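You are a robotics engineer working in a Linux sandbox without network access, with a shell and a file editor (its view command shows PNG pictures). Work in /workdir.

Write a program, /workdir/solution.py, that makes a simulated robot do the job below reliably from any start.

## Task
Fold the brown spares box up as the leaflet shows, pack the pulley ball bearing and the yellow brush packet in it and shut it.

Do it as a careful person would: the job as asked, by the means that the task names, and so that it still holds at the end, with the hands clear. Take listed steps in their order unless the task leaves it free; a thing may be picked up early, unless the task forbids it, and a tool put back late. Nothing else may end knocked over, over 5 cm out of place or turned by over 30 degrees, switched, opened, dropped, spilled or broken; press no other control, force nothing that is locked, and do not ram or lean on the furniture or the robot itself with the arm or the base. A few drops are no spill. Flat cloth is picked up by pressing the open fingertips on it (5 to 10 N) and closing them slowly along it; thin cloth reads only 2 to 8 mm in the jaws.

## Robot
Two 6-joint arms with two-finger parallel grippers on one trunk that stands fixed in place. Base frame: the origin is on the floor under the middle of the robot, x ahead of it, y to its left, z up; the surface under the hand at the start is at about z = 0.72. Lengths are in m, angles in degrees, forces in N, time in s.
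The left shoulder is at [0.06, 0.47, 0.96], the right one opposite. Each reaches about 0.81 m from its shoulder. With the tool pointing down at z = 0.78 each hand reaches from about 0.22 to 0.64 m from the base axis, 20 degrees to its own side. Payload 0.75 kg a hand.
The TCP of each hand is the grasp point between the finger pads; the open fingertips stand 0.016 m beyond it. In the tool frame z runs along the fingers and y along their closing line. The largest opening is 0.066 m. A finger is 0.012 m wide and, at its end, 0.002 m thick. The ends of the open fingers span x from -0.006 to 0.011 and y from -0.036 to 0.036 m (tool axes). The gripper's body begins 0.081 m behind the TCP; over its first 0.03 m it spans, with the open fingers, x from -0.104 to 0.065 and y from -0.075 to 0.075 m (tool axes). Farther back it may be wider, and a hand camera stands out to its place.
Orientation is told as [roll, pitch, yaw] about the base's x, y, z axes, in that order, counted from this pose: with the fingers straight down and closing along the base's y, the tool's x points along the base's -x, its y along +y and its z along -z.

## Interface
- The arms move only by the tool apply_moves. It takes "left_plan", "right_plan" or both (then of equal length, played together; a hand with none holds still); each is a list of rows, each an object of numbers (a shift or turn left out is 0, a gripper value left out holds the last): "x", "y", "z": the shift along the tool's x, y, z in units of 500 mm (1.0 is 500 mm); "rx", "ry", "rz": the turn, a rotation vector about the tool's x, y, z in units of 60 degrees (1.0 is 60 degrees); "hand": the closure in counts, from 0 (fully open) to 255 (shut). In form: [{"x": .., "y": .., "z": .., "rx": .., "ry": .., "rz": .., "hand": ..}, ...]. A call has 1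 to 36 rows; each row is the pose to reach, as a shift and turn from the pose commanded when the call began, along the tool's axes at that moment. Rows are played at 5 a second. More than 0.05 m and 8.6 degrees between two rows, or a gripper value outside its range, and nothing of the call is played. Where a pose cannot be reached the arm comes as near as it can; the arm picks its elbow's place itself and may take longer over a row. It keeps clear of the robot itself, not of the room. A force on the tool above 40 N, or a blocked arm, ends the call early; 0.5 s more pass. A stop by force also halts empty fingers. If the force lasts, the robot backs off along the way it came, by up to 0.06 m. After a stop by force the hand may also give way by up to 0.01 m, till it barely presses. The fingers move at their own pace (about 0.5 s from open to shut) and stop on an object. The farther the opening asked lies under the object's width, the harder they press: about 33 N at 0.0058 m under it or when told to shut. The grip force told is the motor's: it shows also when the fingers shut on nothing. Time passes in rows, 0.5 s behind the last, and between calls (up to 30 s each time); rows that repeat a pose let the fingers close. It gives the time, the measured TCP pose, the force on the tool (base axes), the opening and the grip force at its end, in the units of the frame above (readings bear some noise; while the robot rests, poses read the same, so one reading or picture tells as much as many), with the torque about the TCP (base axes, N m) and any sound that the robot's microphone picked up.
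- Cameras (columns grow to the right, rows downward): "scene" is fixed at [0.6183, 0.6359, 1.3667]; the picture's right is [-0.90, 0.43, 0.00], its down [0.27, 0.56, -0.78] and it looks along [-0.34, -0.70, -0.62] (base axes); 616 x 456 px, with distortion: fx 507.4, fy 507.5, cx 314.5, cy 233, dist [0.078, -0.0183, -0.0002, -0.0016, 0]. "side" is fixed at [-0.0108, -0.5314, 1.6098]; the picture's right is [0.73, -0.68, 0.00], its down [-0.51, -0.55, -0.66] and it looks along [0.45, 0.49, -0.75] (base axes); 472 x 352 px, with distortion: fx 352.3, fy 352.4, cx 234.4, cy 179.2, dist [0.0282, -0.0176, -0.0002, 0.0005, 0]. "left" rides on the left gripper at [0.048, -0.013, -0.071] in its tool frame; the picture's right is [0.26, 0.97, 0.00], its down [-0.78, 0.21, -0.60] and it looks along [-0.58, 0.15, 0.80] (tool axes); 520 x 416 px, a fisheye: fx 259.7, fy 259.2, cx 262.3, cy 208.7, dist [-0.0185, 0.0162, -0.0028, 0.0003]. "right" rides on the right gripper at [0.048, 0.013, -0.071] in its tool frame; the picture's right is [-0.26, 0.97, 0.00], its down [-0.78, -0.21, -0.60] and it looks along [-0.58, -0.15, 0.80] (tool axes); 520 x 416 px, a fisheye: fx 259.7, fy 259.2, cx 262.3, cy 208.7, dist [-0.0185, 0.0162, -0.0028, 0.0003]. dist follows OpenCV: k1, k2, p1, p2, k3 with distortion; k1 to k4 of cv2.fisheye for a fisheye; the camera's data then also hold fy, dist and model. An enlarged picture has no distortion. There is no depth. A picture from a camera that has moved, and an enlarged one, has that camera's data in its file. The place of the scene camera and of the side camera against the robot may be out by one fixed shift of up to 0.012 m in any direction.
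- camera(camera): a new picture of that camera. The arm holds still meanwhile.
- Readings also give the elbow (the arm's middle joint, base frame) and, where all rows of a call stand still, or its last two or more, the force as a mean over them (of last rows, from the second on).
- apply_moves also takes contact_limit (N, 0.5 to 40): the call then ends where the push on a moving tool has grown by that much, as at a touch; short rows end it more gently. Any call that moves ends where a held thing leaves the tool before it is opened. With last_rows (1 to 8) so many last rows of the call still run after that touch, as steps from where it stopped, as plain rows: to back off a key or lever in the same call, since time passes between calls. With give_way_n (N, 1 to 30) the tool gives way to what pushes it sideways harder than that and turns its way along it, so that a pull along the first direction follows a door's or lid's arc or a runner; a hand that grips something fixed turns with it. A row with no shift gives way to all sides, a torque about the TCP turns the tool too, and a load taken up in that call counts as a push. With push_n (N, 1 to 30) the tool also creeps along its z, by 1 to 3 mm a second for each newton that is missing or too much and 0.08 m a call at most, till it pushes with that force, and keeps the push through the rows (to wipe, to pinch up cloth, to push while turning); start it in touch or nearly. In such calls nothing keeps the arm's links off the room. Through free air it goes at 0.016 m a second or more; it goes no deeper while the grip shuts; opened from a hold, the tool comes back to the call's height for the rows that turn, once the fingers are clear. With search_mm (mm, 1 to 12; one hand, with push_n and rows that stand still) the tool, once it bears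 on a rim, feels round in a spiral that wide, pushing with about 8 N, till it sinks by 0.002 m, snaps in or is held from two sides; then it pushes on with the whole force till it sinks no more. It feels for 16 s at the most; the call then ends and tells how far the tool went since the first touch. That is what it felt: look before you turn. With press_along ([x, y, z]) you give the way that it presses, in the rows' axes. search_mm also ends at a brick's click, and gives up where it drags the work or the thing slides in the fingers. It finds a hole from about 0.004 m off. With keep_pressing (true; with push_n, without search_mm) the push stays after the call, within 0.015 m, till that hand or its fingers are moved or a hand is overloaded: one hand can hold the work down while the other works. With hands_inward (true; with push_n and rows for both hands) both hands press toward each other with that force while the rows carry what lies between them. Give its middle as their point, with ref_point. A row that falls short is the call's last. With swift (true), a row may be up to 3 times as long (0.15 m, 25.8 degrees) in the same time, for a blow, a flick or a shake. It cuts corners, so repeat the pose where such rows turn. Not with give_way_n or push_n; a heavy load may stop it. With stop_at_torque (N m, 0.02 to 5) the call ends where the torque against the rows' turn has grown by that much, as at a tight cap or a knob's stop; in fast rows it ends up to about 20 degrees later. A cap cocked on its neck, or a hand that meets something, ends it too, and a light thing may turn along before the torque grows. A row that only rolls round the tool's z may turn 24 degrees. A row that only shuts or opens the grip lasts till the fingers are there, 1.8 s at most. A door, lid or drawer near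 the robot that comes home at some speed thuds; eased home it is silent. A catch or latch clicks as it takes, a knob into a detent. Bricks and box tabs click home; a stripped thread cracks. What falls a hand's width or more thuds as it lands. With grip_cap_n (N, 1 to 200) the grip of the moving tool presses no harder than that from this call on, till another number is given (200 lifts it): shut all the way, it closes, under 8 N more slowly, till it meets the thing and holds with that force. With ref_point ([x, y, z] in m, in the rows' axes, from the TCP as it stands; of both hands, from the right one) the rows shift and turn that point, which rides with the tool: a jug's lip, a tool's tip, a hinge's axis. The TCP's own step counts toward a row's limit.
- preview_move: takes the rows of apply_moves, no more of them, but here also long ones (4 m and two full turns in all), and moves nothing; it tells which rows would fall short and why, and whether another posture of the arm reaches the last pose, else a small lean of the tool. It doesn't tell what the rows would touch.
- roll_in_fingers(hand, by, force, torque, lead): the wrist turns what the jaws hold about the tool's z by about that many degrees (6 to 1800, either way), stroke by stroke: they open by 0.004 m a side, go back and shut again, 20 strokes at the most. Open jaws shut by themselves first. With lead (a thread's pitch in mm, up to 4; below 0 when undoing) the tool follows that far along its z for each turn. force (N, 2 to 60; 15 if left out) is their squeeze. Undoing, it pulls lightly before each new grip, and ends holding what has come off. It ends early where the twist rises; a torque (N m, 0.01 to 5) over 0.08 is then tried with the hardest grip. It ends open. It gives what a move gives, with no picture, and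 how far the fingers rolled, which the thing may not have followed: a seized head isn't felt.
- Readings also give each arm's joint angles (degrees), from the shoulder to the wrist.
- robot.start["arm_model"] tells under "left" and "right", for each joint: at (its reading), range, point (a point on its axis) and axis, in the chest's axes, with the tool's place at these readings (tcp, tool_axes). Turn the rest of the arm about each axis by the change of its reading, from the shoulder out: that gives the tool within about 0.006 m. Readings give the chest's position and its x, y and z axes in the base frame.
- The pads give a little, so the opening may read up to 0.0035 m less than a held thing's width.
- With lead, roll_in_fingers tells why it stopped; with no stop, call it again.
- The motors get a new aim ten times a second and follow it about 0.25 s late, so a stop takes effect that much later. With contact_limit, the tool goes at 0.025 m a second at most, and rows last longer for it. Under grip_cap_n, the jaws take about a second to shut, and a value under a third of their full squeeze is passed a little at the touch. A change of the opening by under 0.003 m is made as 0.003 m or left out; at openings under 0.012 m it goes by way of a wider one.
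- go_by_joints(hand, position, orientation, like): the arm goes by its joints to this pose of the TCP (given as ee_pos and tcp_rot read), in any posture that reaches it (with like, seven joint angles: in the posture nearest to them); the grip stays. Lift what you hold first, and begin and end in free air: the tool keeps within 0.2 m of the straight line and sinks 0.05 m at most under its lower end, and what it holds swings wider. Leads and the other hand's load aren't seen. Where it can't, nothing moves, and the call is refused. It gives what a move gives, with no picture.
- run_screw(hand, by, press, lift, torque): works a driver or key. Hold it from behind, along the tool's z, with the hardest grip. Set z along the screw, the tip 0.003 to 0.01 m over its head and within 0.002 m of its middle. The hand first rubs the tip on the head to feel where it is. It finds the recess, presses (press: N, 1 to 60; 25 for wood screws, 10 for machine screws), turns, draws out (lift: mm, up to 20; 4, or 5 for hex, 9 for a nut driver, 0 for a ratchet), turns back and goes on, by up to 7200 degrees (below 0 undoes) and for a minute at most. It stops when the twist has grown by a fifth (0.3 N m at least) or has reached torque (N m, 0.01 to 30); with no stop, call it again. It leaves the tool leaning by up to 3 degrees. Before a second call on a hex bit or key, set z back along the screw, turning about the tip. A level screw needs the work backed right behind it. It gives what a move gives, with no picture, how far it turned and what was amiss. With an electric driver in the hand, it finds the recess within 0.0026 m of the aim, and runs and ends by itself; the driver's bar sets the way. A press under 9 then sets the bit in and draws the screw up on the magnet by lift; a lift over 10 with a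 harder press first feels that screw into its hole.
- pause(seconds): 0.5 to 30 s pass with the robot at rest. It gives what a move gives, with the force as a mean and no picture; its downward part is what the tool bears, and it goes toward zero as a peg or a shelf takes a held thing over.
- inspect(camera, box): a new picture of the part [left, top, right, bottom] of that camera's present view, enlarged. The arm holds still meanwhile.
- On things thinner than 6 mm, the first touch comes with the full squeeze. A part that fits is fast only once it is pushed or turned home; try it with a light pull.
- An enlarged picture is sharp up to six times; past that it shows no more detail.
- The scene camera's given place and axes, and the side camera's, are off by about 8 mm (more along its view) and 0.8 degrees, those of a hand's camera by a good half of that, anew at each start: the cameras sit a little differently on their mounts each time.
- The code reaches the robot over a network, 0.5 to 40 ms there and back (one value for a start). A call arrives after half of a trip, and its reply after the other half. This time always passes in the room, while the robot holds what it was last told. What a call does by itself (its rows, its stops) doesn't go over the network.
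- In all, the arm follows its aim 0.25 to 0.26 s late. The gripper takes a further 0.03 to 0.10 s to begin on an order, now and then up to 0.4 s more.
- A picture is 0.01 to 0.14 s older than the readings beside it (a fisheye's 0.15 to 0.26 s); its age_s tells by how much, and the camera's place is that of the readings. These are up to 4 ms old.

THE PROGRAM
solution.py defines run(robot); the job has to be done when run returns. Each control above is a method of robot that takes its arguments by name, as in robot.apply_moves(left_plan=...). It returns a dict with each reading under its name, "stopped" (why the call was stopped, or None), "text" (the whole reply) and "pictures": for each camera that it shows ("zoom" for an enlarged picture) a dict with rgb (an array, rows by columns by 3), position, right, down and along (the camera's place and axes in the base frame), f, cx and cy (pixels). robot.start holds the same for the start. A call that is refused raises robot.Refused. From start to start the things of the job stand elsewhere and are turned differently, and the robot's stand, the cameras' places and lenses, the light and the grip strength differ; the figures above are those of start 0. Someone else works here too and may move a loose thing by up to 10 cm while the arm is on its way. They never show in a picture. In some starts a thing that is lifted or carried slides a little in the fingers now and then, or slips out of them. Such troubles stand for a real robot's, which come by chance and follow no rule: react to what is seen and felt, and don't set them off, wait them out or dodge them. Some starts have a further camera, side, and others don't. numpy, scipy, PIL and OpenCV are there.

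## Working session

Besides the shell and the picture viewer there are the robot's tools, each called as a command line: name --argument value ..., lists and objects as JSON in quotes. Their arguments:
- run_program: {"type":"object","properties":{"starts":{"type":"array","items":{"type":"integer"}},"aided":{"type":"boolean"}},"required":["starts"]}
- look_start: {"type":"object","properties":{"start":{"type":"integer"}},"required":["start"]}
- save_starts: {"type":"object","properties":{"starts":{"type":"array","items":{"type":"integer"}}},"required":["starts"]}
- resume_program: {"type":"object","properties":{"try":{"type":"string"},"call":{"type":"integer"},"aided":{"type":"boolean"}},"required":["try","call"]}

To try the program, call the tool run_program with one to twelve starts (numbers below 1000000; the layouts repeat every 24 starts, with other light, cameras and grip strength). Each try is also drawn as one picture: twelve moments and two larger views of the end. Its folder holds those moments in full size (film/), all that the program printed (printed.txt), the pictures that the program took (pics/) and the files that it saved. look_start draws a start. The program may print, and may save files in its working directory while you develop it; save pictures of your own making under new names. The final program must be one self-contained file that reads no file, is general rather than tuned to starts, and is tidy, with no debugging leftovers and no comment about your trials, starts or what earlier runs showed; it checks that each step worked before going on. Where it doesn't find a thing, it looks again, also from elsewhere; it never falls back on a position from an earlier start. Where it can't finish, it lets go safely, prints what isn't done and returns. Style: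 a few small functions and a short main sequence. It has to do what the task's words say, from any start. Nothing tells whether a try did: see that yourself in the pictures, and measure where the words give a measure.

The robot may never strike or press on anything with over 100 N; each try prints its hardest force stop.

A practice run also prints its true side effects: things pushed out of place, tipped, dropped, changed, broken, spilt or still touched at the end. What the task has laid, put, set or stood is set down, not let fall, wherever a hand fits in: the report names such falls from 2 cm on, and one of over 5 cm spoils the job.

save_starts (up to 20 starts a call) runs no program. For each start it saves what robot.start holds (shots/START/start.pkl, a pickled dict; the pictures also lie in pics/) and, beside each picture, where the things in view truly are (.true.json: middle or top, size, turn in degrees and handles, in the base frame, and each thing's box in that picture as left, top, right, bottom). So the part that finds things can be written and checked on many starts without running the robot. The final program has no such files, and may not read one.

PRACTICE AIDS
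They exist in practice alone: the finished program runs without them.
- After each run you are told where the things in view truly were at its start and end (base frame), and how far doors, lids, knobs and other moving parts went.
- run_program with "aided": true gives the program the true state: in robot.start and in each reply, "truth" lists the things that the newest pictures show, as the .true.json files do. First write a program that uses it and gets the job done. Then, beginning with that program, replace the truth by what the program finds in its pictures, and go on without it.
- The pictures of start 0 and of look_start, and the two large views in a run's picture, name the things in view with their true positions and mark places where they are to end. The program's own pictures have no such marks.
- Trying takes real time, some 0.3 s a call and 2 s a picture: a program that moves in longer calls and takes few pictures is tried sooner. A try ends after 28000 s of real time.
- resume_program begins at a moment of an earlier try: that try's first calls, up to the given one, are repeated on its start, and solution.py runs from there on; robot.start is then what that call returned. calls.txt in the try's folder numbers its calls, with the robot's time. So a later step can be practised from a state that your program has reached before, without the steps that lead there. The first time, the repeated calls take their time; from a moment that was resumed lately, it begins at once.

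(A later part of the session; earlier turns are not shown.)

```bash
cd /workdir && cat src/a_geom.py src/b_arm.py
```

```text
"""Fold the spares box as the leaflet shows, pack the bearing and the packet, shut the lid.

Lengths are in mm, angles in degrees, forces in N; poses are 4x4 matrices.
The box frame has its origin on the table under the middle of the floor panel,
x towards the lid and y to the left.
"""
import re
from collections import namedtuple
from itertools import product

import cv2
import numpy as np
from scipy.ndimage import binary_opening, distance_transform_edt, gaussian_filter1d, map_coordinates, maximum_filter1d
from scipy.optimize import least_squares
from scipy.spatial.transform import Rotation

X, Y, Z = np.eye(3)
DOWN = np.diag([-1.0, 1.0, -1.0])
TABLE = 720.0


class Trouble(Exception):
    """A step did not go as planned."""


# ---------------------------------------------------------------- geometry

def unit(v):
    return np.asarray(v, float) / np.linalg.norm(v)


def rot(axis, angle=1.0):
    return cv2.Rodrigues(np.asarray(axis, float) * np.radians(angle))[0]


def rotvec(R):
    return np.degrees(Rotation.from_matrix(R).as_rotvec())


def pose(position=(0, 0, 0), R=np.eye(3)):
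    T = np.eye(4)
    T[:3, :3], T[:3, 3] = R, position
    return T


def inv(T):
    return pose(-T[:3, :3].T @ T[:3, 3], T[:3, :3].T)


def apply(T, points):
    return np.asarray(points, float) @ T[:3, :3].T + T[:3, 3]


def about(point, axis, angle):
    R = rot(axis, angle)
    return pose(point - R @ point, R)


def nudged(T, d):
    """T shifted by d[:3] and turned about its own origin by the rotation vector d[3:]."""
    return pose(T[:3, 3] + d[:3], rot(d[3:]) @ T[:3, :3])


def gap(A, B):
    """The nudge that takes A to B."""
    return np.r_[B[:3, 3] - A[:3, 3], rotvec(B[:3, :3] @ A[:3, :3].T)]


def between(A, B, count):
    return [nudged(A, gap(A, B) * share) for share in np.linspace(0, 1, count)]


def up(T, height):
    return nudged(T, np.r_[0, 0, height, 0, 0, 0])


def apart(A, B):
    """The distance between two poses, seen from above."""
    return np.linalg.norm((A - B)[:2, 3])


def heading(T):
    return np.degrees(np.arctan2(T[1, 0], T[0, 0]))


def on_table(x, y, turn=0):
    return pose([x, y, TABLE], rot(Z, turn))


def from_axes(position_m, axes):
    U, _, V = np.linalg.svd(np.array(axes).T)
    return pose(1000 * np.array(position_m), U @ V)


def leaning(towards, tilt, spin=0):
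    """Tool orientation with the hand leaning by tilt towards a heading.

    With spin 0 or 180 the jaws close along that heading, with 90 or -90 across it."""
    return rot(Z, towards) @ rot(Y, tilt) @ rot(Z, spin - 90) @ DOWN


def arc(radius, angle):
    return radius * np.cos(np.radians(angle)), radius * np.sin(np.radians(angle))


# ---------------------------------------------------------------- arms

JOINTS = [0, 1, 3, 4, 5, 6]                           # the third reading is a dummy
STIFFNESS = np.array([45, 265, 227, 50, 90, 10.0])    # N m / rad
FRICTION = np.array([0.15, 0.82, 0.44, 0.15, 0.22, 0.18])  # lag of a moving joint, degrees
SAG = np.array([0, 2.3, 1.85, 0, 0, 0]) / 1000        # degrees per mm of lever to the wrist
SINK = np.array([0, 0.55, 0.05, 0, 0, 0])             # how far the joints sink after a stop
WIDE = 66.0
FINGERTIP = np.array([2.0, 0, 16])
HAND_CORNERS = np.array([(x, y, z) for xs, ys, zs in (((-22, 22), (-75, 75), (-111, -81)),
                                                      ((-122, 65), (-25, 25), (-150, -90)))
                         for x in xs for y in ys for z in zs])
PLATFORM = 190, 835                                   # front and top of the robot's own deck
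NO_FORCE = np.zeros(3)
PARK = np.array([25, -5, 110, 0, 75, 0.0])


class Arm:
    """One arm: its kinematics, its calibration and what it was last told."""

    def __init__(self, start, name):
        model = start["arm_model"][name]
        chest = from_axes(start["chest position"], start["chest axes"])
        self.name, self.side = name, 1 if name == "left" else -1
        self.zero = np.array(model["at"])[JOINTS]
        self.limits = np.array(model["range"])[JOINTS].T
        self.points = apply(chest, 1000 * np.array(model["point"])[JOINTS])
        self.axes = [chest[:3, :3] @ unit(model["axis"][j]) for j in JOINTS]
        self.tool = chest @ from_axes(model["tcp"], model["tool_axes"])
        self.offset = np.zeros(6)      # true joint angles less their readings
        self.mount = np.eye(4)         # true camera pose in the frame of the reported one
        self.unsure = True             # of the pose that the motors hold
        self.read(start)
        self.camera = inv(self.reported) @ camera_pose(start["pictures"][name])
        self.reset(self.reported)

    def chain(self, q):
        """Tool pose, and point and axis of each joint, at the angles q."""
        T, points, axes = np.eye(4), [], []
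        for point, axis, turn in zip(self.points, self.axes, q - self.zero):
            points.append(apply(T, point))
            axes.append(T[:3, :3] @ axis)
            T = T @ about(point, axis, turn)
        return T @ self.tool, np.array(points), np.array(axes)

    def forward(self, q):
        return self.chain(np.asarray(q, float))[0]

    def eye(self, readings):
        """The true pose of the hand's camera."""
        return self.forward(readings + self.offset) @ self.camera @ self.mount

    def solve(self, T, q):
        """Joint angles for the pose T, found from the guess q, and the miss in mm."""
        weight = np.array([1, 1, 1, 3.5, 3.5, 3.5])
        for _ in range(50):
            F, points, axes = self.chain(q)
            miss = gap(F, T) * weight
            if np.linalg.norm(miss) < 0.02:
                break
            J = np.c_[np.radians(np.cross(axes, F[:3, 3] - points)), axes] * weight
            step = np.linalg.solve(J @ J.T + 0.003 * np.eye(6), J @ miss)
            q = np.clip(q + step * min(1, 20 / np.abs(step).max()), *self.limits)
        return q, np.linalg.norm(miss)

    def posture(self, T):
        """The least twisted joint angles that reach T, or None."""
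        found = [self.solve(T, np.array([50.0, 35, 85, roll, pitch, spin]))
                 for roll, pitch in ((0, 45), (80, 45), (-80, 45), (0, -45)) for spin in (-90, 90)]
        found = [q for q, miss in found if miss < 0.5]
        return min(found, key=lambda q: 1.3 * abs(q[3]) + 0.3 * abs(q[5]) + 60 * (q[4] < 0), default=None)

    def ease(self, poses, room):
        """The least margin, in about degrees, that the arm keeps on its way through the poses.

        room is a map of the distance to whatever stands on the table."""
        q, margins = self.posture(poses[0]), []
        for T in poses if q is not None else ():
            q, miss = self.solve(T, q)
            x, _, z = (corners := apply(T, HAND_CORNERS)).T
            deck = np.maximum(x - PLATFORM[0], z - PLATFORM[1]).min()
            clear = (read_map(room, corners) + 0.2 * (z - TABLE)).min()
            margins += [*(q - self.limits[0]), *(self.limits[1] - q), abs(q[4]) - 10, (q[2] - 40) / 2,
                        deck / 2, clear / 3, 50 - 50 * miss]
        return min(margins, default=-999)

    def read(self, reply):
        R = Rotation.from_euler("xyz", reply[self.name + "_tcp_rot"], degrees=True).as_matrix()
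        self.reported = pose(1000 * np.array(reply[self.name + "_ee_pos"]), R @ DOWN)
        self.angles = np.array(reply[self.name + "_joint angles"])[JOINTS]
        self.opening = 1000 * reply[self.name + "_opening"]

    @property
    def pose(self):
        """Where the tool truly is."""
        return self.forward(self.angles + self.offset)

    def reset(self, sent):
        """Start planning afresh from the readings; sent is the pose that the motors hold."""
        self.sent, self.goal_q, self.goal = sent, self.angles + self.offset, self.pose
        self.drift, self.force, self.jaws = np.zeros(6), NO_FORCE, self.opening

    def command(self, q, force):
        """The pose to send so that the soft joints come to q while the fingertips exert force."""
        self.drift = np.clip(self.drift + (q - self.goal_q) / 0.12, -1, 1)
        self.goal_q, self.force = q, force
        self.goal, points, axes = self.chain(q)
        torque = np.cross(axes, apply(self.goal, FINGERTIP) - points) @ force / 1000
        sag = SAG * (np.cross(axes, points[4] - points) @ -Z)
        give = np.degrees(torque / STIFFNESS) + FRICTION * self.drift - sag
        return self.forward(q - self.offset + give)

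    def line(self, targets, force=NO_FORCE, step=20, turn=6, least=1):
        """Commands for straight moves through the targets, with the force ramped over the first."""
        commands = []
        for target in np.reshape(targets, (-1, 4, 4)):
            begin, force_before = self.goal, self.force
            d = gap(begin, target)
            n = int(max(least, np.ceil(np.linalg.norm(d[:3]) / step), np.ceil(np.linalg.norm(d[3:]) / turn)))
            for share in np.arange(1, n + 1) / n:
                q, miss = self.solve(nudged(begin, d * share), self.goal_q)
                if miss > 4:
                    raise Trouble(f"the {self.name} arm cannot reach {target[:3, 3].round()}")
                commands.append(self.command(q, force_before + (force - force_before) * share))
        return commands

    def raised(self, q, height):
        """Joint angles like q, but with the tool at least at a height above the table."""
        T = self.forward(q)
        return self.solve(up(T, max(0, TABLE + height - T[2, 3])), q)[0]

    def swing(self, q):
        """Commands for a move through free air, straight in the joints."""
        begin, share = self.goal_q, np.linspace(0, 1, 9)
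        path = [self.forward(begin + (q - begin) * s) for s in share]
        steps = np.array([gap(a, b) for a, b in zip(path, path[1:])]).reshape(-1, 2, 3)
        n = int(0.99 + max(8 * (np.linalg.norm(steps, axis=2) / [30, 6.5]).max(), np.abs(q - begin).max() / 10))
        return [self.command(begin + (q - begin) * (i + 1) / n, NO_FORCE) for i in range(n)]


def short_steps(begin, poses):
    """The poses, with more put in between wherever one row could not make the step."""
    rows = []
    for a, b in zip([begin, *poses], poses):
        d = gap(a, b)
        rows += between(a, b, 2 + int(max(np.linalg.norm(d[:3]) / 45, np.linalg.norm(d[3:]) / 8.3)))[1:]
    return rows


class Hands:
    """The two arms and the calls that move them."""

    def __init__(self, robot):
        self.robot, self.clicks = robot, 0
        self.left, self.right = self.arms = Arm(robot.start, "left"), Arm(robot.start, "right")

    def other(self, arm):
        return self.left if arm is self.right else self.right

    def wait(self, seconds):
        if seconds:
            self.take(self.robot.pause(seconds=seconds))

    def take(self, reply):
        self.clicks += (reply.get("heard") or "").count("click")
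        for arm in self.arms:
            arm.read(reply)
        return reply

    def jump(self, arm, q):
        """Go to the joint angles q with the robot's own planner; this also fixes the commanded pose."""
        T = arm.forward(q - arm.offset)
        rpy = Rotation.from_matrix(T[:3, :3] @ DOWN).as_euler("xyz", degrees=True)
        self.take(self.robot.go_by_joints(hand=arm.name, position=(T[:3, 3] / 1000).tolist(),
                                          orientation=rpy.tolist(), like=np.insert(q, 2, 0).tolist()))
        arm.reset(T)
        arm.unsure = False

    def play(self, commands, carrying=False, **options):
        """Play lists of commanded poses, given per arm, together."""
        while any(commands.values()):
            commands = {arm: short_steps(arm.sent, poses or [arm.sent]) for arm, poses in commands.items()}
            count, plans = min(36, max(map(len, commands.values()))), {}
            for arm, poses in commands.items():
                poses += poses[-1:] * (count - len(poses))
                steps = [gap(np.eye(4), inv(arm.sent) @ T) / [500, 500, 500, 60, 60, 60] for T in poses[:count]]
                closure = float(np.clip(255 * (1 - arm.jaws / WIDE), 0, 255))
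                plans[arm.name + "_plan"] = [dict(zip(("x", "y", "z", "rx", "ry", "rz"), s.tolist()), hand=closure)
                                             for s in steps]
                arm.sent = poses[count - 1]
            reply = self.take(self.robot.apply_moves(**plans, **options))
            stopped = reply["stopped"] or next((key for key in reply if "out of reach" in key), None)
            if stopped:
                count = int(re.search(r"row (\d+)|$", stopped)[1] or count) - 1
                for arm in self.arms:
                    commands.setdefault(arm, [arm.sent] * (count + 1))
                    arm.sent, arm.unsure = arm.forward(arm.angles - SINK), True
                if carrying or "left the tool" not in stopped:     # card may give way between the jaws
                    for arm in self.arms:
                        arm.reset(arm.sent)
                    raise Trouble(stopped)
            commands = {arm: poses[count:] for arm, poses in commands.items()}

    def move(self, arm, targets, force=NO_FORCE, carrying=False, **pace):
        self.play({arm: arm.line(targets, force, **pace)}, carrying)

    def grip(self, arm, opening, cap=200):
        arm.jaws = opening
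        self.play({arm: [arm.sent] * 4}, grip_cap_n=cap)

    def picture(self, arm):
        """A picture from the hand's camera, with the joint readings that go with it."""
        self.wait(0.5)
        picture = self.robot.camera(camera=arm.name)["pictures"][arm.name]
        readings = arm.solve(camera_pose(picture) @ inv(arm.camera), arm.angles)[0]
        return dict(without_fingers(picture, arm), arm=arm, readings=readings)

    def back_off(self):
        """Stop pushing, let go and draw both hands back from whatever they touch."""
        for arm in self.arms:
            arm.reset(arm.sent)
            arm.unsure = True
        for wider, back, lift in ((0, 0, 0), (20, 0, 0), (0, 25, 10), (0, 0, 40)):
            commands = {}
            for arm in self.arms:
                arm.jaws = min(WIDE, arm.jaws + wider * (arm.jaws > 0.6))
                q = arm.solve(up(arm.goal @ pose(-back * Z), lift), arm.goal_q)[0]
                commands[arm] = arm.swing(q) + 2 * [arm.command(q, NO_FORCE)]
            try:
                self.play(commands)
            except (Trouble, self.robot.Refused) as trouble:
                print("While backing off:", trouble)


def fingertip_at(point, R, finger=0, opening=0):
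    """Tool pose that puts a fingertip at point; finger is +1 or -1 for one jaw, 0 for the middle."""
    return pose(point - R @ (FINGERTIP + finger * opening / 2 * Y), R)
```

```bash
cd /workdir && cat src/e_job.py src/f_card.py
```

```text
# ---------------------------------------------------------------- what is known of the job

Thing = namedtuple("Thing", "name sight width grips slot")     # grips: turns of the hand that can hold it
BEARING = Thing("bearing", sight_bearing, 52, range(0, 360, 45), (8, 32))
PACKET = Thing("packet", sight_packet, 38, (0, 180), (8, -32))
CLEARLY = 0.55
CALIBRATION_VIEWS = np.array([[47, 23, 111, 59, 20, -99], [58, 57, 45, -28, 64, -103], [44, 54, 49, 49, 87, 9],
                              [40, 20, 106, 22, 76, 30], [43, 23, 114, 69, 32, 91], [62, 55, 45, -26, 78, 124],
                              [67, 31, 97, -67, 45, 16]], float)
LOOKOUTS = [(300, 260), (300, -260), (430, 300), (430, -300), (320, 60), (320, -60)]


class Job:
    """The hands, the table, and what was last seen of the box and of the things to pack."""

    def __init__(self, robot):
        self.hands = Hands(robot)
        self.top = self.room = self.box = None
        self.angles, self.bends, self.things, self.locked = {}, {}, {}, False

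    def arrive(self, goals, jaws=()):
        """Swing the hands over the box and down to their goals; a hand with no goal goes to rest."""
        hands, height = self.hands, max(135, self.height() + 55)
        ends = {arm: arm.posture(goals[arm]) if arm in goals else PARK for arm in hands.arms}
        if any(q is None for q in ends.values()):
            raise Trouble("a hand cannot reach its place")
        for arm in hands.arms:
            if arm.unsure:
                hands.jump(arm, arm.raised(arm.goal_q, height))
        hands.play({arm: arm.swing(arm.raised(arm.goal_q, height)) for arm in hands.arms})
        for arm, opening in zip(goals, jaws):
            arm.jaws = opening
        inward = {arm: arm.side * (arm.goal - arm.forward(q))[1, 3] for arm, q in ends.items()}
        waits = {arm: 6 * [arm.sent] * bool(inward[hands.other(arm)] < min(inward[arm], -30)) for arm in ends}
        hands.play({arm: waits[arm] + arm.swing(arm.raised(q, height)) + arm.swing(q) for arm, q in ends.items()})

    def height(self):
        return blank_shape(np.eye(4), self.angles)[..., 2].max()

    def easiest(self, options):
        """Of options (arm, poses, ...), the one that its arm runs through with most to spare."""
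        margins = [arm.ease(poses, self.room) for arm, poses, *_ in options]
        if max(margins) < -3:
            raise Trouble("no hand can get there")
        return options[int(np.argmax(margins))]

    def view(self, spots, height=190):
        """Pictures from above spots of the table, given per arm."""
        height = max(height, self.height() + 60)
        self.arrive({arm: pose([x, y, TABLE + height], DOWN) for arm, (x, y) in spots.items()}, (WIDE, WIDE))
        return [sorted_out(self.hands.picture(arm)) for arm in spots]

    def survey(self):
        """Look at the flat blank from many sides: this calibrates the arms and maps the table."""
        hands, raw = self.hands, []
        for arm in hands.arms:
            hands.jump(arm, PARK)
            arm.jaws = WIDE
        for arm in hands.arms:
            for q in CALIBRATION_VIEWS:
                hands.play({arm: arm.swing(q)})
                raw.append(hands.picture(arm))
            hands.play({arm: arm.swing(PARK)})
        box = calibrate_on_blank(hands.arms, raw)
        for arm in hands.arms:
            arm.reset(arm.sent)
        pictures = [sorted_out(p) for p in raw]
        self.box, self.top = box, table_top(pictures)
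        standing = sum(1 * p["white"] - p["table"] for p in pictures) > 0
        self.room = distance_to(binary_opening(standing & self.top & (filled(blank_shape(box, {})) == 0), iterations=6))
        for thing in (BEARING, PACKET):
            self.spot(thing, pictures) or self.find(thing)

    def look(self, changed=()):
        """See where the box is and how its creases stand; the changed ones may have any angle."""
        angles = {**dict.fromkeys(changed, 0), **self.angles}
        x, y = np.clip(blank_shape(self.box, angles).mean((0, 1))[:2], (300, -60), (385, 75))
        for back, spread, height in ((10, 115, 190), (40, 170, 250)):
            pictures = self.view({arm: (x - back, y + arm.side * spread) for arm in self.hands.arms}, height)
            if seen := see_box(pictures, self.top, self.box, angles, changed):
                self.box, self.angles = seen
                return
        raise Trouble("the box is not to be seen")

    def spot(self, thing, pictures):
        """Note where a thing lies, if one of the pictures shows it clearly."""
        clarity, T = max((thing.sight(p, self.top & seen_steeply(p)) for p in pictures), key=lambda sight: sight[0])
        if clarity > CLEARLY:
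            before = heading(self.things.get(thing, T))
            self.things[thing] = on_table(*T[:2, 3], before + (heading(T) - before + 90) % 180 - 90)
        return clarity > CLEARLY

    def find(self, thing):
        """Look for a thing where it should be, then all over the table."""
        expected = [self.things[thing][:2, 3] - (15, 0)] if thing in self.things else []
        for x, y in expected + LOOKOUTS:
            arm = self.hands.left if y > 0 else self.hands.right
            if self.spot(thing, self.view({arm: (np.clip(x, 270, 430), y)})):
                return
        raise Trouble(f"the {thing.name} is not to be seen")


def calibrate_on_blank(arms, raw):
    """Calibrate the arms from pictures of the flat blank, and give its pose; each round brings in more pictures."""
    for _ in range(3):
        pictures = [sorted_out(p) for p in raw]
        views, shots = views_of("card", pictures, table_top(pictures)), []
        box = search(lambda T: blank_shape(T, {}), views, 300, range(0, 360, 30))
        for picture, view in zip(pictures, views):
            seeming = match_box([view], box, {})[0]
            [edges] = fit_edges([picture], seeming, {}, camera_doubt=(12, 4), reaches=(16, 10, 6, 3))[2]
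            if len(edges[0]) > 40 and purity(blank_shape(seeming, {}), [view]) > 0.85:
                shots.append((picture, edges))
        while shots:
            box, misfits = calibrate(arms, shots, box)
            if max(misfits) < 1.5:
                break
            del shots[np.argmax(misfits)]
    if any(sum(p["arm"] is arm for p, _ in shots) < 4 for arm in arms):
        raise Trouble("the flat blank is not to be seen")
    return box


# ---------------------------------------------------------------- handling the card

# crease: (u, v, outward heading); width: from there to the free edge; hold: (u, v, lean) of the other hand;
# bend: how far it is bent so that it springs back to rest; dwell: seconds for the crease to set
Fold = namedtuple("Fold", "worker spin lean crease width hold bend dwell rest")
FOLDS = {"left side": Fold("left", 0, 40, (0, 81.5, 90), 39.1, (0, 0, 40), 144, 8, 87),
         "right side": Fold("right", 180, 40, (0, -81.5, -90), 39.1, (0, 0, 40), 144, 8, 87),
         "front": Fold("right", 180, 40, (-61.5, 0, 180), 82.5, (10, 0, 40), 105, 3, 39),
         "flap": Fold("left", 0, 25, (213.5, 5, 0), 31, (124, -25, 28), 100, 0, 49),
         "left wing": Fold("left", 0, 25, (168, 77, 90), 31.6, (160, -20, 32), 154, 8, 97),
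         "right wing": Fold("right", 0, 25, (168, -77, -90), 31.6, (160, 40, 30), 154, 8, 97)}
WALL = 39.1
LID = 112.9
EAR_BEND = 150
# rolling the inner wall: the hand's lean and opening, the backing fingertip's place and the force that it exerts
ROLL = ((15, 32, 70, 75), (48, 32, 58, 26), (58, 32, 36, 22, -1, 0), (58, 32, 17, 24, -4, 0), (58, 32, 7, 25, -4, 0),
        (46, 34, 7, 22, -3, -3), (36, 31, 5, 18, -2, -6), (24, 24, 3, 17, -1, -3), (10, 20, 2, 18), (0, 20, 2, 15),
        (0, 0, -4, 15), (0, 14, 2, 15), (0, 14, 2, 24))


def pressing_pose(box, point, towards, lean):
    """Shut fingertips on flat card at a point of the box, the hand leaning towards a heading."""
    height = 2.5 + 7 * np.sin(np.radians(lean))
    return fingertip_at(apply(box, [*point, height]), leaning(towards, lean, 90))


def press(hands, poses, force):
    hands.play({arm: arm.line(up(T, 8)) + arm.line(T, step=3) + arm.line(T, -force * Z, least=3)
                for arm, T in poses.items()})


def let_go(hands, *arms):
    hands.play({arm: arm.line(T := arm.goal, least=2) + arm.line(up(T, 6), step=3) + arm.line(up(T, 50))
                for arm in arms})


def pinch(hands, arm, grasp):
    """Go down over upright card and shut the fingers on it."""
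    hands.move(arm, grasp, step=10)
    hands.grip(arm, 0)
    check_pinch(arm)


def check_pinch(arm):
    if not 0.6 < arm.opening < 6:
        raise Trouble(f"the {arm.name} hand has no hold of the card")


class Stroke:
    """One fingertip moving in the upright plane across a crease: x outwards from the crease, z up."""

    def __init__(self, hands, arm, frame, spin, lean, opening, outer=True):
        self.hands, self.arm, self.frame, self.lean, self.opening = hands, arm, frame, lean, opening
        self.R, self.finger = leaning(0, lean, spin), 1 if (spin == 0) == outer else -1

    def at(self, x, z):
        return self.frame @ fingertip_at(np.array([x, 0, z]), self.R, self.finger, self.opening)

    def tip(self):
        return apply(inv(self.frame) @ self.arm.pose, FINGERTIP + self.finger * self.opening / 2 * Y)[::2]

    def line(self, x, z, fx=0, fz=0, **pace):
        return self.arm.line(self.at(x, z), self.frame[:3, :3] @ [fx, 0, fz], **pace)

    def go(self, *steps, **pace):
        """Each step is (x, z) or (x, z, force along x, force along z); a pressing other hand braces against it."""
        holder = self.hands.other(self.arm)
        commands = {self.arm: [], holder: []}
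        for step in steps:
            commands[self.arm] += (rows := self.line(*step, **pace))
            brace = holder.force[2] * Z - self.arm.force * (0.5, 0.5, 0) * (holder.force[2] < 0)
            commands[holder] += holder.line(holder.goal, brace, least=len(rows))
        self.hands.play(commands)

    def rub_up(self, width, radius, end):
        """Press on the cut edge of card that lies on the table and take it up along an arc to the angle end.

        Its crease then keeps enough of a bend for a finger to get under it."""
        self.go((width + 5, 10))
        self.go((width + 4, 0), (width + 4, 0, 0, -4), step=3, least=2)
        table = self.tip()[1]
        self.go((width, table, -8, -3), least=5)
        pivot, lift = self.tip() - (radius, 0), 0
        for angle in np.arange(6, end + 10, 6.2):
            aim = np.add(arc(radius, angle), (pivot[0], table))
            push = min(8 / np.cos(np.radians(angle)), 10 if angle < 45 else 8.5)
            self.go((*aim, *np.add(arc(-push, angle), arc(lift, angle + 90))), least=3)
            x, z = self.tip() - pivot
            if np.hypot(x, z) < radius - 5 or np.degrees(np.arctan2(z, x)) > end:
                break
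            lift += np.clip((0.7 if angle < 45 else 0.15) * np.dot(aim - self.tip(), arc(1, angle + 90)), -2, 2)
        here = self.tip()
        self.go(here + (0, 1), here + arc(10, angle) + (0, 2), (width + 12, here[1] + 8), least=2)

    def push_over(self, width, radius, end, dwell):
        """From behind a panel's raised edge, bend it to the angle end and keep it there while the crease sets."""
        def behind(angle):
            reach = np.interp(angle, (10, 45), (width, radius))
            x, z = np.subtract(arc(reach, angle), arc(9, max(90 - self.lean, angle))) + arc(HALF, angle - 90)
            return x, max(z + HALF, 6 if angle < 90 else 0)

        angles = np.linspace(800 / width, end, int(end * width / 250))
        self.go((width + 3, 6), step=5)
        self.go(*[(*behind(a), *np.add(arc(min(4, 180 / radius), a + 90), arc(-3 * (a < 55), a))) for a in angles])
        self.hands.wait(dwell)
        self.go(*[behind(a) for a in angles[::-2] if a > 30], (width + 10, 25), (width + 20, 70))


def edge_height(job, name):
    """How high the free edge of a panel stands; the front wall ends in the inner wall."""
    return blank_shape(np.eye(4), job.angles)[list(PANELS).index(name.replace("front", "inner")), :, 2].max()


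def fold_panel(job, name):
    """Hold the blank down with one hand; with the other, lift a flat panel's edge or bend a lifted panel over."""
    hands, fold, angle = job.hands, FOLDS[name], job.angles.get(name, 0)
    worker = getattr(hands, fold.worker)
    holder = hands.other(worker)
    frame = job.box @ pose([*fold.crease[:2], 0], rot(Z, fold.crease[2]))
    missed = name in job.bends and angle < 25       # a finger has failed to get under the edge
    flat = missed or edge_height(job, name) < 8 + fold.width / 15
    stroke = Stroke(hands, worker, frame, fold.spin, *((15, 40) if flat else (fold.lean, 50)))
    held = pressing_pose(job.box, fold.hold[:2], heading(frame) + 180, fold.hold[2])
    job.arrive({holder: up(held, 55), worker: stroke.at(fold.width + 20, 60)}, (0, stroke.opening))
    press(hands, {holder: held}, 20)
    if flat:
        job.bends.pop(name, None)
        stroke.rub_up(fold.width, *((fold.width - WALL, 54) if name == "front" else (fold.width, 38)))
    else:
        fell_short = name in job.bends and angle > 0.75 * fold.rest
        job.bends[name] = min(168, job.bends[name] + (fold.rest - angle) / 0.6) if fell_short else fold.bend
        stroke.go((fold.width + 12, 22))
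        stroke.push_over(fold.width, min(fold.width, 66), job.bends[name], fold.dwell)
    let_go(hands, holder)
    job.angles[name] = 15 if flat else fold.rest
    if "side" in name and not flat:      # this has levered its ears outwards
        job.angles.update({ear: -14 for ear, (parent, *_) in PANELS.items() if parent == name})


def fold_ear(job, ear):
    """Pinch an ear of a raised side and turn it about its crease."""
    def on_panel(name, angles):
        return job.box @ panel_frames(angles)[list(PANELS).index(name)]

    hands, (side, (u, _), *_) = job.hands, PANELS[ear]
    worker, holder = (hands.left, hands.right) if u > 0 else (hands.right, hands.left)
    turns, options = np.linspace(job.angles[ear], EAR_BEND, 26), []
    for spin in (0, 180):
        point = np.array([u + 34 * np.sign(u), PANELS[side][1][1], 26])
        grasp = inv(on_panel(side, {side: 90})) @ job.box @ fingertip_at(point, leaning(90, 0, spin))
        options.append((worker, [on_panel(ear, {side: 86, ear: a}) @ grasp for a in turns]))
    path = job.easiest(options)[1]
    held = pressing_pose(job.box, (-85 * np.sign(u), 0), 90 * holder.side, 35)
    job.arrive({holder: up(held, 55), worker: up(path[0], 45)}, (0, 42))
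    press(hands, {holder: held}, 12)
    pinch(hands, worker, path[0])
    hands.move(worker, path, turn=7.5)
    check_pinch(worker)
    hands.wait(10)
    hands.move(worker, [T for T, a in zip(path, turns) if a > 85][::-1], turn=7.5)
    hands.grip(worker, 24)
    let_go(hands, worker, holder)
    job.angles[ear] = 89


def crease_rim(hands, frame, front, slope):
    """Pinch the inner wall and the narrow rim together and bend them over, so that the rim's crease gives first.

    Gives the frame of the front wall's crease as it was felt."""
    def holding(front, slope, depth=1):
        x, z = np.add(arc(WALL, front), arc(depth, slope))
        return frame @ fingertip_at(np.array([x, 0, z + HALF]), leaning(0, 90 - slope, 180))

    arm = hands.right
    hands.move(arm, [holding(front, slope, 60), holding(front, slope, 10)], step=12)
    arm.jaws = 14
    hands.move(arm, holding(70, 85, 4), step=5, turn=4)
    pinch(hands, arm, holding(70, 85))
    hands.play({arm: arm.line(holding(35, 75), -3 * Z, least=5) + arm.line(holding(0, 70), -10 * Z, least=8)})
    hands.grip(arm, 12)
    hands.grip(arm, 0)
    hands.move(arm, holding(0, 90), -12 * Z, turn=4)
    check_pinch(arm)
    frame = frame @ pose((apply(inv(frame) @ arm.pose, FINGERTIP)[0] - WALL - 1) * X)
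    hands.move(arm, holding(0, 119), -14 * Z, turn=4)
    hands.wait(3)
    hands.move(arm, [holding(30, 105), holding(60, 105)], least=5)
    hands.move(arm, holding(86, 105), -3 * frame[:3, 0], least=5)
    hands.wait(3)
    hands.move(arm, holding(50, 108), least=5)
    hands.grip(arm, 40)
    hands.move(arm, holding(50, 108, 60), step=10)
    return frame


def roll_wall(job, _):
    """Roll the inner wall over the ears, squeeze it home and rub it down till its tabs click in.

    One finger backs the front wall; the other leads the inner wall round and bears down on the rim."""
    hands, worker, holder = job.hands, job.hands.right, job.hands.left
    frame, clicks = job.box @ pose([-61.5, 0, 0], rot(Z, 180)), job.hands.clicks
    front, bend = job.angles["front"], job.angles["rim"] + job.angles["inner"]

    def backing(lean, opening):
        return Stroke(hands, worker, frame, 180, lean, opening)

    held = pressing_pose(job.box, (45, 0), heading(job.box), 40)
    job.arrive({holder: up(held, 55), worker: backing(15, 60).at(110, 90)}, (0, 60))
    press(hands, {holder: held}, 15)
    frame = crease_rim(hands, frame, front, min(front + 0.9 * bend, 105))
    for lean, worker.jaws, *step in ROLL:
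        backing(lean, worker.jaws).go(step, step=6, turn=4, least=4)
    squeeze, foot = backing(0, 9), apply(frame, [-4, 0, 11])
    for cap in (9, 9, 13, 16):
        hands.grip(worker, 0)
        if worker.opening < 5:
            raise Trouble("the inner wall has sprung back")
        squeezing = worker.goal
        for rock in (8, -6, 8, -6):
            if worker.opening > 10.5:      # the tabs stick on the floor
                hands.move(worker, [about(foot, frame[:3, 1], rock) @ squeezing, squeezing], turn=2)
        hands.grip(worker, 0, cap=cap)
        squeeze.go((0, 21, 0, -2 * cap), (0, 13, 0, -2 * cap), (0, 13), least=4)
        if hands.clicks >= clicks + 2:
            break
        hands.grip(worker, 15)
        squeeze.go((0, 24), least=5)
    job.locked = job.locked or hands.clicks > clicks
    hands.grip(worker, 30)
    let_go(hands, worker, holder)
    job.angles.update(front=89, rim=80, inner=99)


def slide_blank(job, goal):
    """Slide the flat blank under the fingertips of both hands."""
    hands, turn = job.hands, np.clip(gap(job.box, goal)[5], -85, 85)
    goal = on_table(*goal[:2, 3], heading(job.box) + turn)
    across = np.array(arc(103, 90 - heading(job.box) - turn / 2))
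    paths = {arm: [pressing_pose(B, (20, 0) + arm.side * across, 90 * arm.side, 25) for B in between(job.box, goal, 30)]
             for arm in hands.arms}
    job.arrive({arm: up(path[0], 40) for arm, path in paths.items()}, (0, 0))
    press(hands, {arm: path[0] for arm, path in paths.items()}, 8)
    hands.play({arm: [row for a, b in zip(path, path[1:]) for row in arm.line(b, 5 * unit(gap(a, b)[:3]) - 8 * Z)]
                for arm, path in paths.items()})
    let_go(hands, *hands.arms)
    job.box = goal


def shift_box(job, goal):
    """Slide the box by one of its raised sides."""
    hands, options = job.hands, []
    for side, v in (("left side", 82), ("right side", -82)):
        for lean in (0, 18, -18) if job.angles.get(side, 0) > 70 else ():
            for spin in (90, -90):
                grasp = fingertip_at(np.array([1.7 * lean, v, 22]), leaning(0, lean, spin))
                options += [(arm, [B @ grasp for B in between(job.box, goal, 5)]) for arm in hands.arms]
    arm, path = job.easiest(options)
    job.arrive({arm: up(path[0], 45)}, [36])
    pinch(hands, arm, path[0])
    hands.move(arm, path, step=10, turn=4)
    hands.grip(arm, 30)
    let_go(hands, arm)
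    job.box = goal


def bring_box(job, place):
    for _ in range(3):
        if apart(job.box, place) < 18 and abs(gap(job.box, place)[5]) < 7:
            return
        has_side = max(job.angles.get(side, 0) for side in ("left side", "right side")) > 70
        (shift_box if has_side else slide_blank)(job, place)
        job.look()
```

```bash
cd /workdir && cat src/g_lid.py src/h_things.py src/i_main.py
```

```text
# ---------------------------------------------------------------- the lid
# Points are (outwards, up) from the crease between floor and back wall.

BACKING = 3, 27      # where a finger backs the upright back wall


def on_lid(back, lid, along, out):
    return np.add(arc(WALL, back), arc(along, back + lid)) + arc(out, back + lid - 90) + (0, HALF)


def on_flap(lid, flap, along, out):
    return on_lid(90, lid, LID, 0) + arc(along, 90 + lid + flap) + arc(out, lid + flap)


def hold_tray(job, left_goal, opening):
    """Bring the left hand to a pose, and hold the tray down by its right side with the other."""
    hands = job.hands
    grasp = job.box @ fingertip_at(np.array([-30, -82, 27]), leaning(180, 40, 90))
    job.arrive({hands.right: up(grasp, 50), hands.left: left_goal}, (30, opening))
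    pinch(hands, hands.right, grasp)
    hands.move(hands.right, grasp, -12 * Z, least=3)


def release_tray(hands):
    grasp = hands.right.goal
    hands.move(hands.right, grasp, least=2)
    hands.grip(hands.right, 24)
    hands.move(hands.right, grasp @ pose(-60 * Z), step=10)


def raise_lid(job, _):
    """Pinch the flap and lift the lid by it, pulling outwards so that it is the back wall's crease that gives."""
    hands, frame = job.hands, job.box @ pose([61.5, 0, 0])
    back, lid, flap = (job.angles.get(name, 0) for name in ("back", "lid", "flap"))

    def holding(back, lid, slope, depth=16):
        x, z = on_lid(back, lid, LID, 0) + arc(depth, slope := min(slope, 104))
        return frame @ fingertip_at(np.array([x, 0, z]), leaning(0, 90 - slope, 0))

    slope = back + lid + max(flap, 48)
    hold_tray(job, holding(back, lid, slope, 70), 26)
    pinch(hands, hands.left, holding(back, lid, slope))
    path = [(b, max(0, b / 2 - 20), max(slope, 50 + b), np.interp(b, (40, 70), (3, 0)))
            for b in np.r_[np.arange(back + lid, 80, 8), 80, 80]] + [(60, 15, 104, 0), (42, 10, 104, 0)]
    hands.play({hands.left: [row for b, l, s, pull in path for row in hands.left.line(
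        holding(b, l, s), frame[:3, :3] @ np.insert(arc(pull, b), 1, 0), step=8, least=3)]})
    check_pinch(hands.left)
    hands.grip(hands.left, 40)
    hands.move(hands.left, holding(42, 10, 104, 70), step=10)
    release_tray(hands)
    job.angles.update(back=40, lid=10)


def claw_lid(job, frame):
    """Push the lid over with the left hand's upper finger till its lower one backs the upright back wall.

    The right hand holds the tray, then stops it from sliding on. Gives the frame of the box as it was felt."""
    def clear_of_table(back, lid, out):
        along = next((s for s in range(56, 112, 4) if on_lid(back, lid, s, out)[1] > 56), 112)
        return on_lid(back, lid, along, out)

    hands, back, lid = job.hands, job.angles["back"], job.angles["lid"]
    stroke = Stroke(hands, hands.left, frame, 0, 40, WIDE, outer=False)
    hold_tray(job, stroke.at(*on_lid(back, lid, 150, 30)), WIDE)
    stroke.go(on_lid(back, lid, 110, 30), clear_of_table(back, lid, 15), step=12)
    for back, lid in (back + 4, lid + 2), (max(66, back + 8), min(lid + 6, 42)), (82, min(lid + 10, 42)), (90, 34):
        stroke.go((*clear_of_table(back, lid, 3.5), *arc(3, back + lid + 85)), step=6)
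    stroke.go(clear_of_table(90, 38, 3.5), least=3)
    release_tray(hands)
    stop = pressing_pose(job.box, (-74, 0), heading(job.box) + 205, 40)
    hands.right.jaws = 0
    hands.move(hands.right, [up(stop, 60) @ pose(-40 * Z), stop @ pose(-30 * Z)])
    press(hands, {hands.right: stop}, 12)
    stroke.go((*on_lid(90, 50, 56, 3.5), -2, -1), step=6)
    backer = claw(hands, frame, 60)
    backer.go((*BACKING, -4, -1), (*BACKING, -8, -1), (*BACKING, -8, -1), least=4)
    frame = frame @ pose((backer.tip()[0] - BACKING[0]) * X)
    claw(hands, frame, 57).go(BACKING, least=3)
    hands.move(hands.right, [stop, stop @ pose(-60 * Z)], least=2)
    return frame


def claw(hands, frame, lid):
    """The left hand's lower finger, with the hand tilted so that the upper one keeps the lid at an angle."""
    c, s = arc(1, lid)
    return Stroke(hands, hands.left, frame, 0, np.degrees(np.arccos((3 * c - 13.6 * s - 2.5) / WIDE)) - lid, WIDE)


def claw_height(hands):
    return apply(hands.left.pose, FINGERTIP - WIDE / 2 * Y)[2] - TABLE


def tuck_flap(job, frame):
    """Squeeze the springy flap towards the clawing left hand and lead it down behind the front wall."""
    hands, flap = job.hands, np.clip(job.angles["flap"], 40, 75)
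    left, right = hands.left, hands.right
    hook, extra = Stroke(hands, right, frame, 0, -35, 0), 0
    hands.move(right, [hook.at(-185, 70), hook.at(-170, 125), hook.at(*on_flap(57, flap, 24, 25))])
    hands.play({right: hook.line(*on_flap(57, flap, 21, 4), step=6), left: claw(hands, frame, 57).line(*BACKING)})
    for lid, flap in ((57, flap + 12), (57, max(76, flap + 15)), (58, 91), (59, 104), (65, 104), (70, 104), (74.5, 104)):
        point, backer = on_flap(lid, flap, 21, 4), claw(hands, frame, lid)
        for _ in range(3):
            fx, fz = arc((flap - 30) / 11 / np.sin(np.radians(flap)) + extra, lid - 90)
            hands.play({right: hook.line(*point, fx, fz, least=4), left: backer.line(*BACKING, -fx, least=4)})
            short = point[0] - BACKING[0] - (hook.tip() - backer.tip())[0]
            extra += np.clip(short / 4, -1.5, 1.5)
            if abs(short) < 1.5:
                break
    for lid, force in (80, 6), (82, 8), (84, 10):
        hands.play({left: claw(hands, frame, lid).line(*BACKING, -fx, -force, least=5)})
        if claw_height(hands) < 53:
            break
    else:
        raise Trouble("the flap has not gone in behind the front wall")
    hands.play({right: right.line([hook.at(*point + (-4, 2)), hook.at(*point + (-30, 30))], least=3),
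                left: claw(hands, frame, 80).line(*BACKING, -1, -5, least=4)})


def shut_lid(job, _):
    """Close the lid with the left hand, tuck its flap in with the right one, and press it flush."""
    hands, frame = job.hands, job.box @ pose([61.5, 0, 0])
    if job.angles["back"] + job.angles["lid"] > 155:      # only ajar
        presser = claw(hands, frame, 76)
        job.arrive({hands.left: presser.at(15, 80)}, [WIDE])
        presser.go((10, 35), BACKING, step=5)
    else:
        frame = claw_lid(job, frame)
        job.angles.update(back=51, lid=42)      # where it springs back to, should the flap not go in
        tuck_flap(job, frame)
    for lid, force in ((84, 6), (87, 7), (89, 8), (91, 10), (93, 13)):
        presser = claw(hands, frame, lid)
        hands.play({hands.left: presser.line(*BACKING, -1, -force, least=4)})
        if claw_height(hands) < WALL + 5.5:
            break
    hands.wait(3)
    hands.move(hands.left, hands.left.goal, least=3)
    hands.play({hands.left: presser.line(9, 35, step=3) + presser.line(12, 90)})
    job.angles.update(back=88, lid=92, flap=86)


# ---------------------------------------------------------------- the things to pack

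GRIP_HEIGHT = 5      # of the fingertips above a held thing's foot
OVER_WALLS = 49


def carry_path(job, thing, goal):
    """Poses of a thing on its way to a goal: close above the table, and higher only where it must be."""
    tall = [apply(T, PACKET_FACES[:1]) for other, T in job.things.items() if other != thing]
    room = distance_to(sum(filled(polygons) for polygons in tall + [blank_shape(job.box, {})] * job.locked))
    begin = job.things[thing]
    path = [up(T, TABLE - T[2, 3] + (OVER_WALLS if read_map(room, T[:3, 3]) < 65 else 9))
            for T in between(begin, goal, 2 + int(apart(begin, goal) / 15))]
    return [up(begin, 5), *path, up(goal, 8)]


def carry(job, thing, goal):
    """Pick a thing up and set it down at a goal, turned whichever way suits the arm."""
    hands, seen = job.hands, job.things[thing]
    options = []
    for lean in (0, 20, -20):
        for grip in thing.grips:
            hold = fingertip_at(GRIP_HEIGHT * Z, leaning(grip, lean, 90))
            for turn in (0, 50, -50) if thing is PACKET else (0,):
                end = pose(goal, rot(Z, heading(seen) + turn))
                poses = [T @ hold for T in (up(seen, 70), *between(seen, end, 3))]
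                options += [(arm, poses, hold, end) for arm in hands.arms if arm.side * seen[1, 3] > -120]
    arm, poses, hold, end = job.easiest(options)
    job.arrive({arm: poses[0]}, [WIDE])
    if not job.spot(thing, [sorted_out(hands.picture(arm))]) or apart(seen, job.things[thing]) > 25:
        raise Trouble(f"the {thing.name} is no longer where it was")
    hands.move(arm, [up(job.things[thing], 35) @ hold, job.things[thing] @ hold], step=10)
    hands.grip(arm, 0, cap=20)
    for poses, step in ((carry_path(job, thing, end), 15), ([end], 3)):
        if abs(arm.opening - thing.width) > 6:
            raise Trouble(f"the {thing.name} is not in the hand")
        hands.move(arm, [T @ hold for T in poses], step=step, carrying=True)
    hands.grip(arm, min(WIDE, arm.opening + 12))
    let_go(hands, arm)
    job.things[thing] = end


def work_room(job):
    """A map of the distance to all the table that the blank will pass over."""
    places = [job.box] + [step.place for step in STEPS if step.place is not None]
    passed = [blank_shape(B, {}) for a, b in zip(places, places[1:]) if a is not b for B in between(a, b, 8)]
    return distance_to(filled(np.concatenate(passed)))


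def is_aside(job, thing):
    return read_map(work_room(job), job.things[thing][:3, 3]) > 90


def set_aside(job, thing):
    """Put a thing on the nearest free spot that the folding does not need."""
    free = (work_room(job) > 110) & (distance_to(job.top) < -50) & (job.room > 90) & (abs(GRID[..., 0] - 420) < 140)
    for other, T in job.things.items():
        free &= other == thing or np.linalg.norm(GRID - T[:3, 3], axis=2) > 110
    if not free.any():
        raise Trouble("there is no free spot on the table")
    carry(job, thing, GRID[free][np.linalg.norm(GRID[free] - job.things[thing][:3, 3], axis=1).argmin()])


def is_packed(job, thing):
    u, v, _ = (inv(job.box) @ job.things[thing])[:3, 3]
    return -14 < u < 34 and abs(v) < 46


def pack(job, thing):
    carry(job, thing, apply(job.box, [*thing.slot, 2]))


# ---------------------------------------------------------------- the job

def is_folded(job, name):
    return job.angles.get(name, 0) > {"flap": 39, "left wing": 89, "right wing": 89}.get(name, 76)


def is_bent(job, name):
    return job.angles.get(name, 0) > 22 and edge_height(job, name) > 45


def is_rolled(job, _):
    return job.locked and job.angles["front"] > 78 and job.angles["rim"] + job.angles["inner"] > 140


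def is_raised(job, _):
    return job.angles.get("back", 0) > 26 and job.angles["back"] + job.angles["lid"] > 31


def is_shut(job, _):
    return abs(job.angles["back"] - 88) < 9 and abs(job.angles["back"] + job.angles["lid"] - 180) < 9


# place: where the box stands for the step; creases: those that the step may move
Step = namedtuple("Step", "what place act done subject creases", defaults=[()])
SIDES_PLACE, EARS_PLACE, FRONT_PLACE = on_table(320, 10, 0), on_table(385, 0, 90), on_table(330, 15, 90)
FLAP_PLACE, WINGS_PLACE, LID_PLACE = on_table(335, -25, 85), on_table(275, 80, -12), on_table(315, 0, 80)
STEPS = [
    *[Step(f"set the {thing.name} aside", None, set_aside, is_aside, thing) for thing in (BEARING, PACKET)],
    *[Step(f"fold up the {s} side", SIDES_PLACE, fold_panel, is_folded, f"{s} side", (f"{s} side",))
      for s in ("left", "right")],
    *[Step(f"fold in the {s} {end} ear", place, fold_ear, is_folded, f"{s} {end} ear", (f"{s} {end} ear",))
      for s, place in (("left", EARS_PLACE), ("right", FRONT_PLACE)) for end in ("front", "back")],
    Step("fold up the front wall", FRONT_PLACE, fold_panel, is_bent, "front", ("front", "rim", "inner")),
    Step("roll the inner wall in", FRONT_PLACE, roll_wall, is_rolled, "inner", ("front", "rim", "inner")),
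    Step("fold up the flap", FLAP_PLACE, fold_panel, is_folded, "flap", ("flap",)),
    *[Step(f"fold up the {s} wing", WINGS_PLACE, fold_panel, is_folded, f"{s} wing", (f"{s} wing",))
      for s in ("right", "left")],
    *[Step(f"pack the {thing.name}", WINGS_PLACE, pack, is_packed, thing) for thing in (BEARING, PACKET)],
    Step("raise the lid", LID_PLACE, raise_lid, is_raised, "lid", ("back", "lid")),
    Step("shut the lid", LID_PLACE, shut_lid, is_shut, "lid", ("back", "lid", "flap"))]


def tried(job, action):
    """Whether an action ran to its end; if not, the hands have backed off."""
    try:
        action()
        return True
    except (Trouble, job.hands.robot.Refused) as trouble:
        print("Trouble:", trouble)
        job.hands.back_off()
        return False


def accomplish(job, step):
    """Do a step and look at what came of it, again if need be; tells whether it is done."""
    def act():
        if step.place is not None:
            bring_box(job, step.place)
        step.act(job, step.subject)

    def check():
        if step.place is not None:
            job.look(step.creases)
        if isinstance(step.subject, Thing):
            job.find(step.subject)

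    for _ in range(7):
        if step.done(job, step.subject):
            return True
        tried(job, act)
        if not (tried(job, check) or tried(job, check)):
            return False
    return step.done(job, step.subject)


def run(robot):
    job, todo = Job(robot), list(STEPS)
    if tried(job, job.survey) or tried(job, job.survey):
        while todo and accomplish(job, todo[0]):
            del todo[0]
    tried(job, lambda: job.arrive({}))
    print("Not done: " + ", ".join(step.what for step in todo) if todo else "The box is folded, packed and shut.")
```

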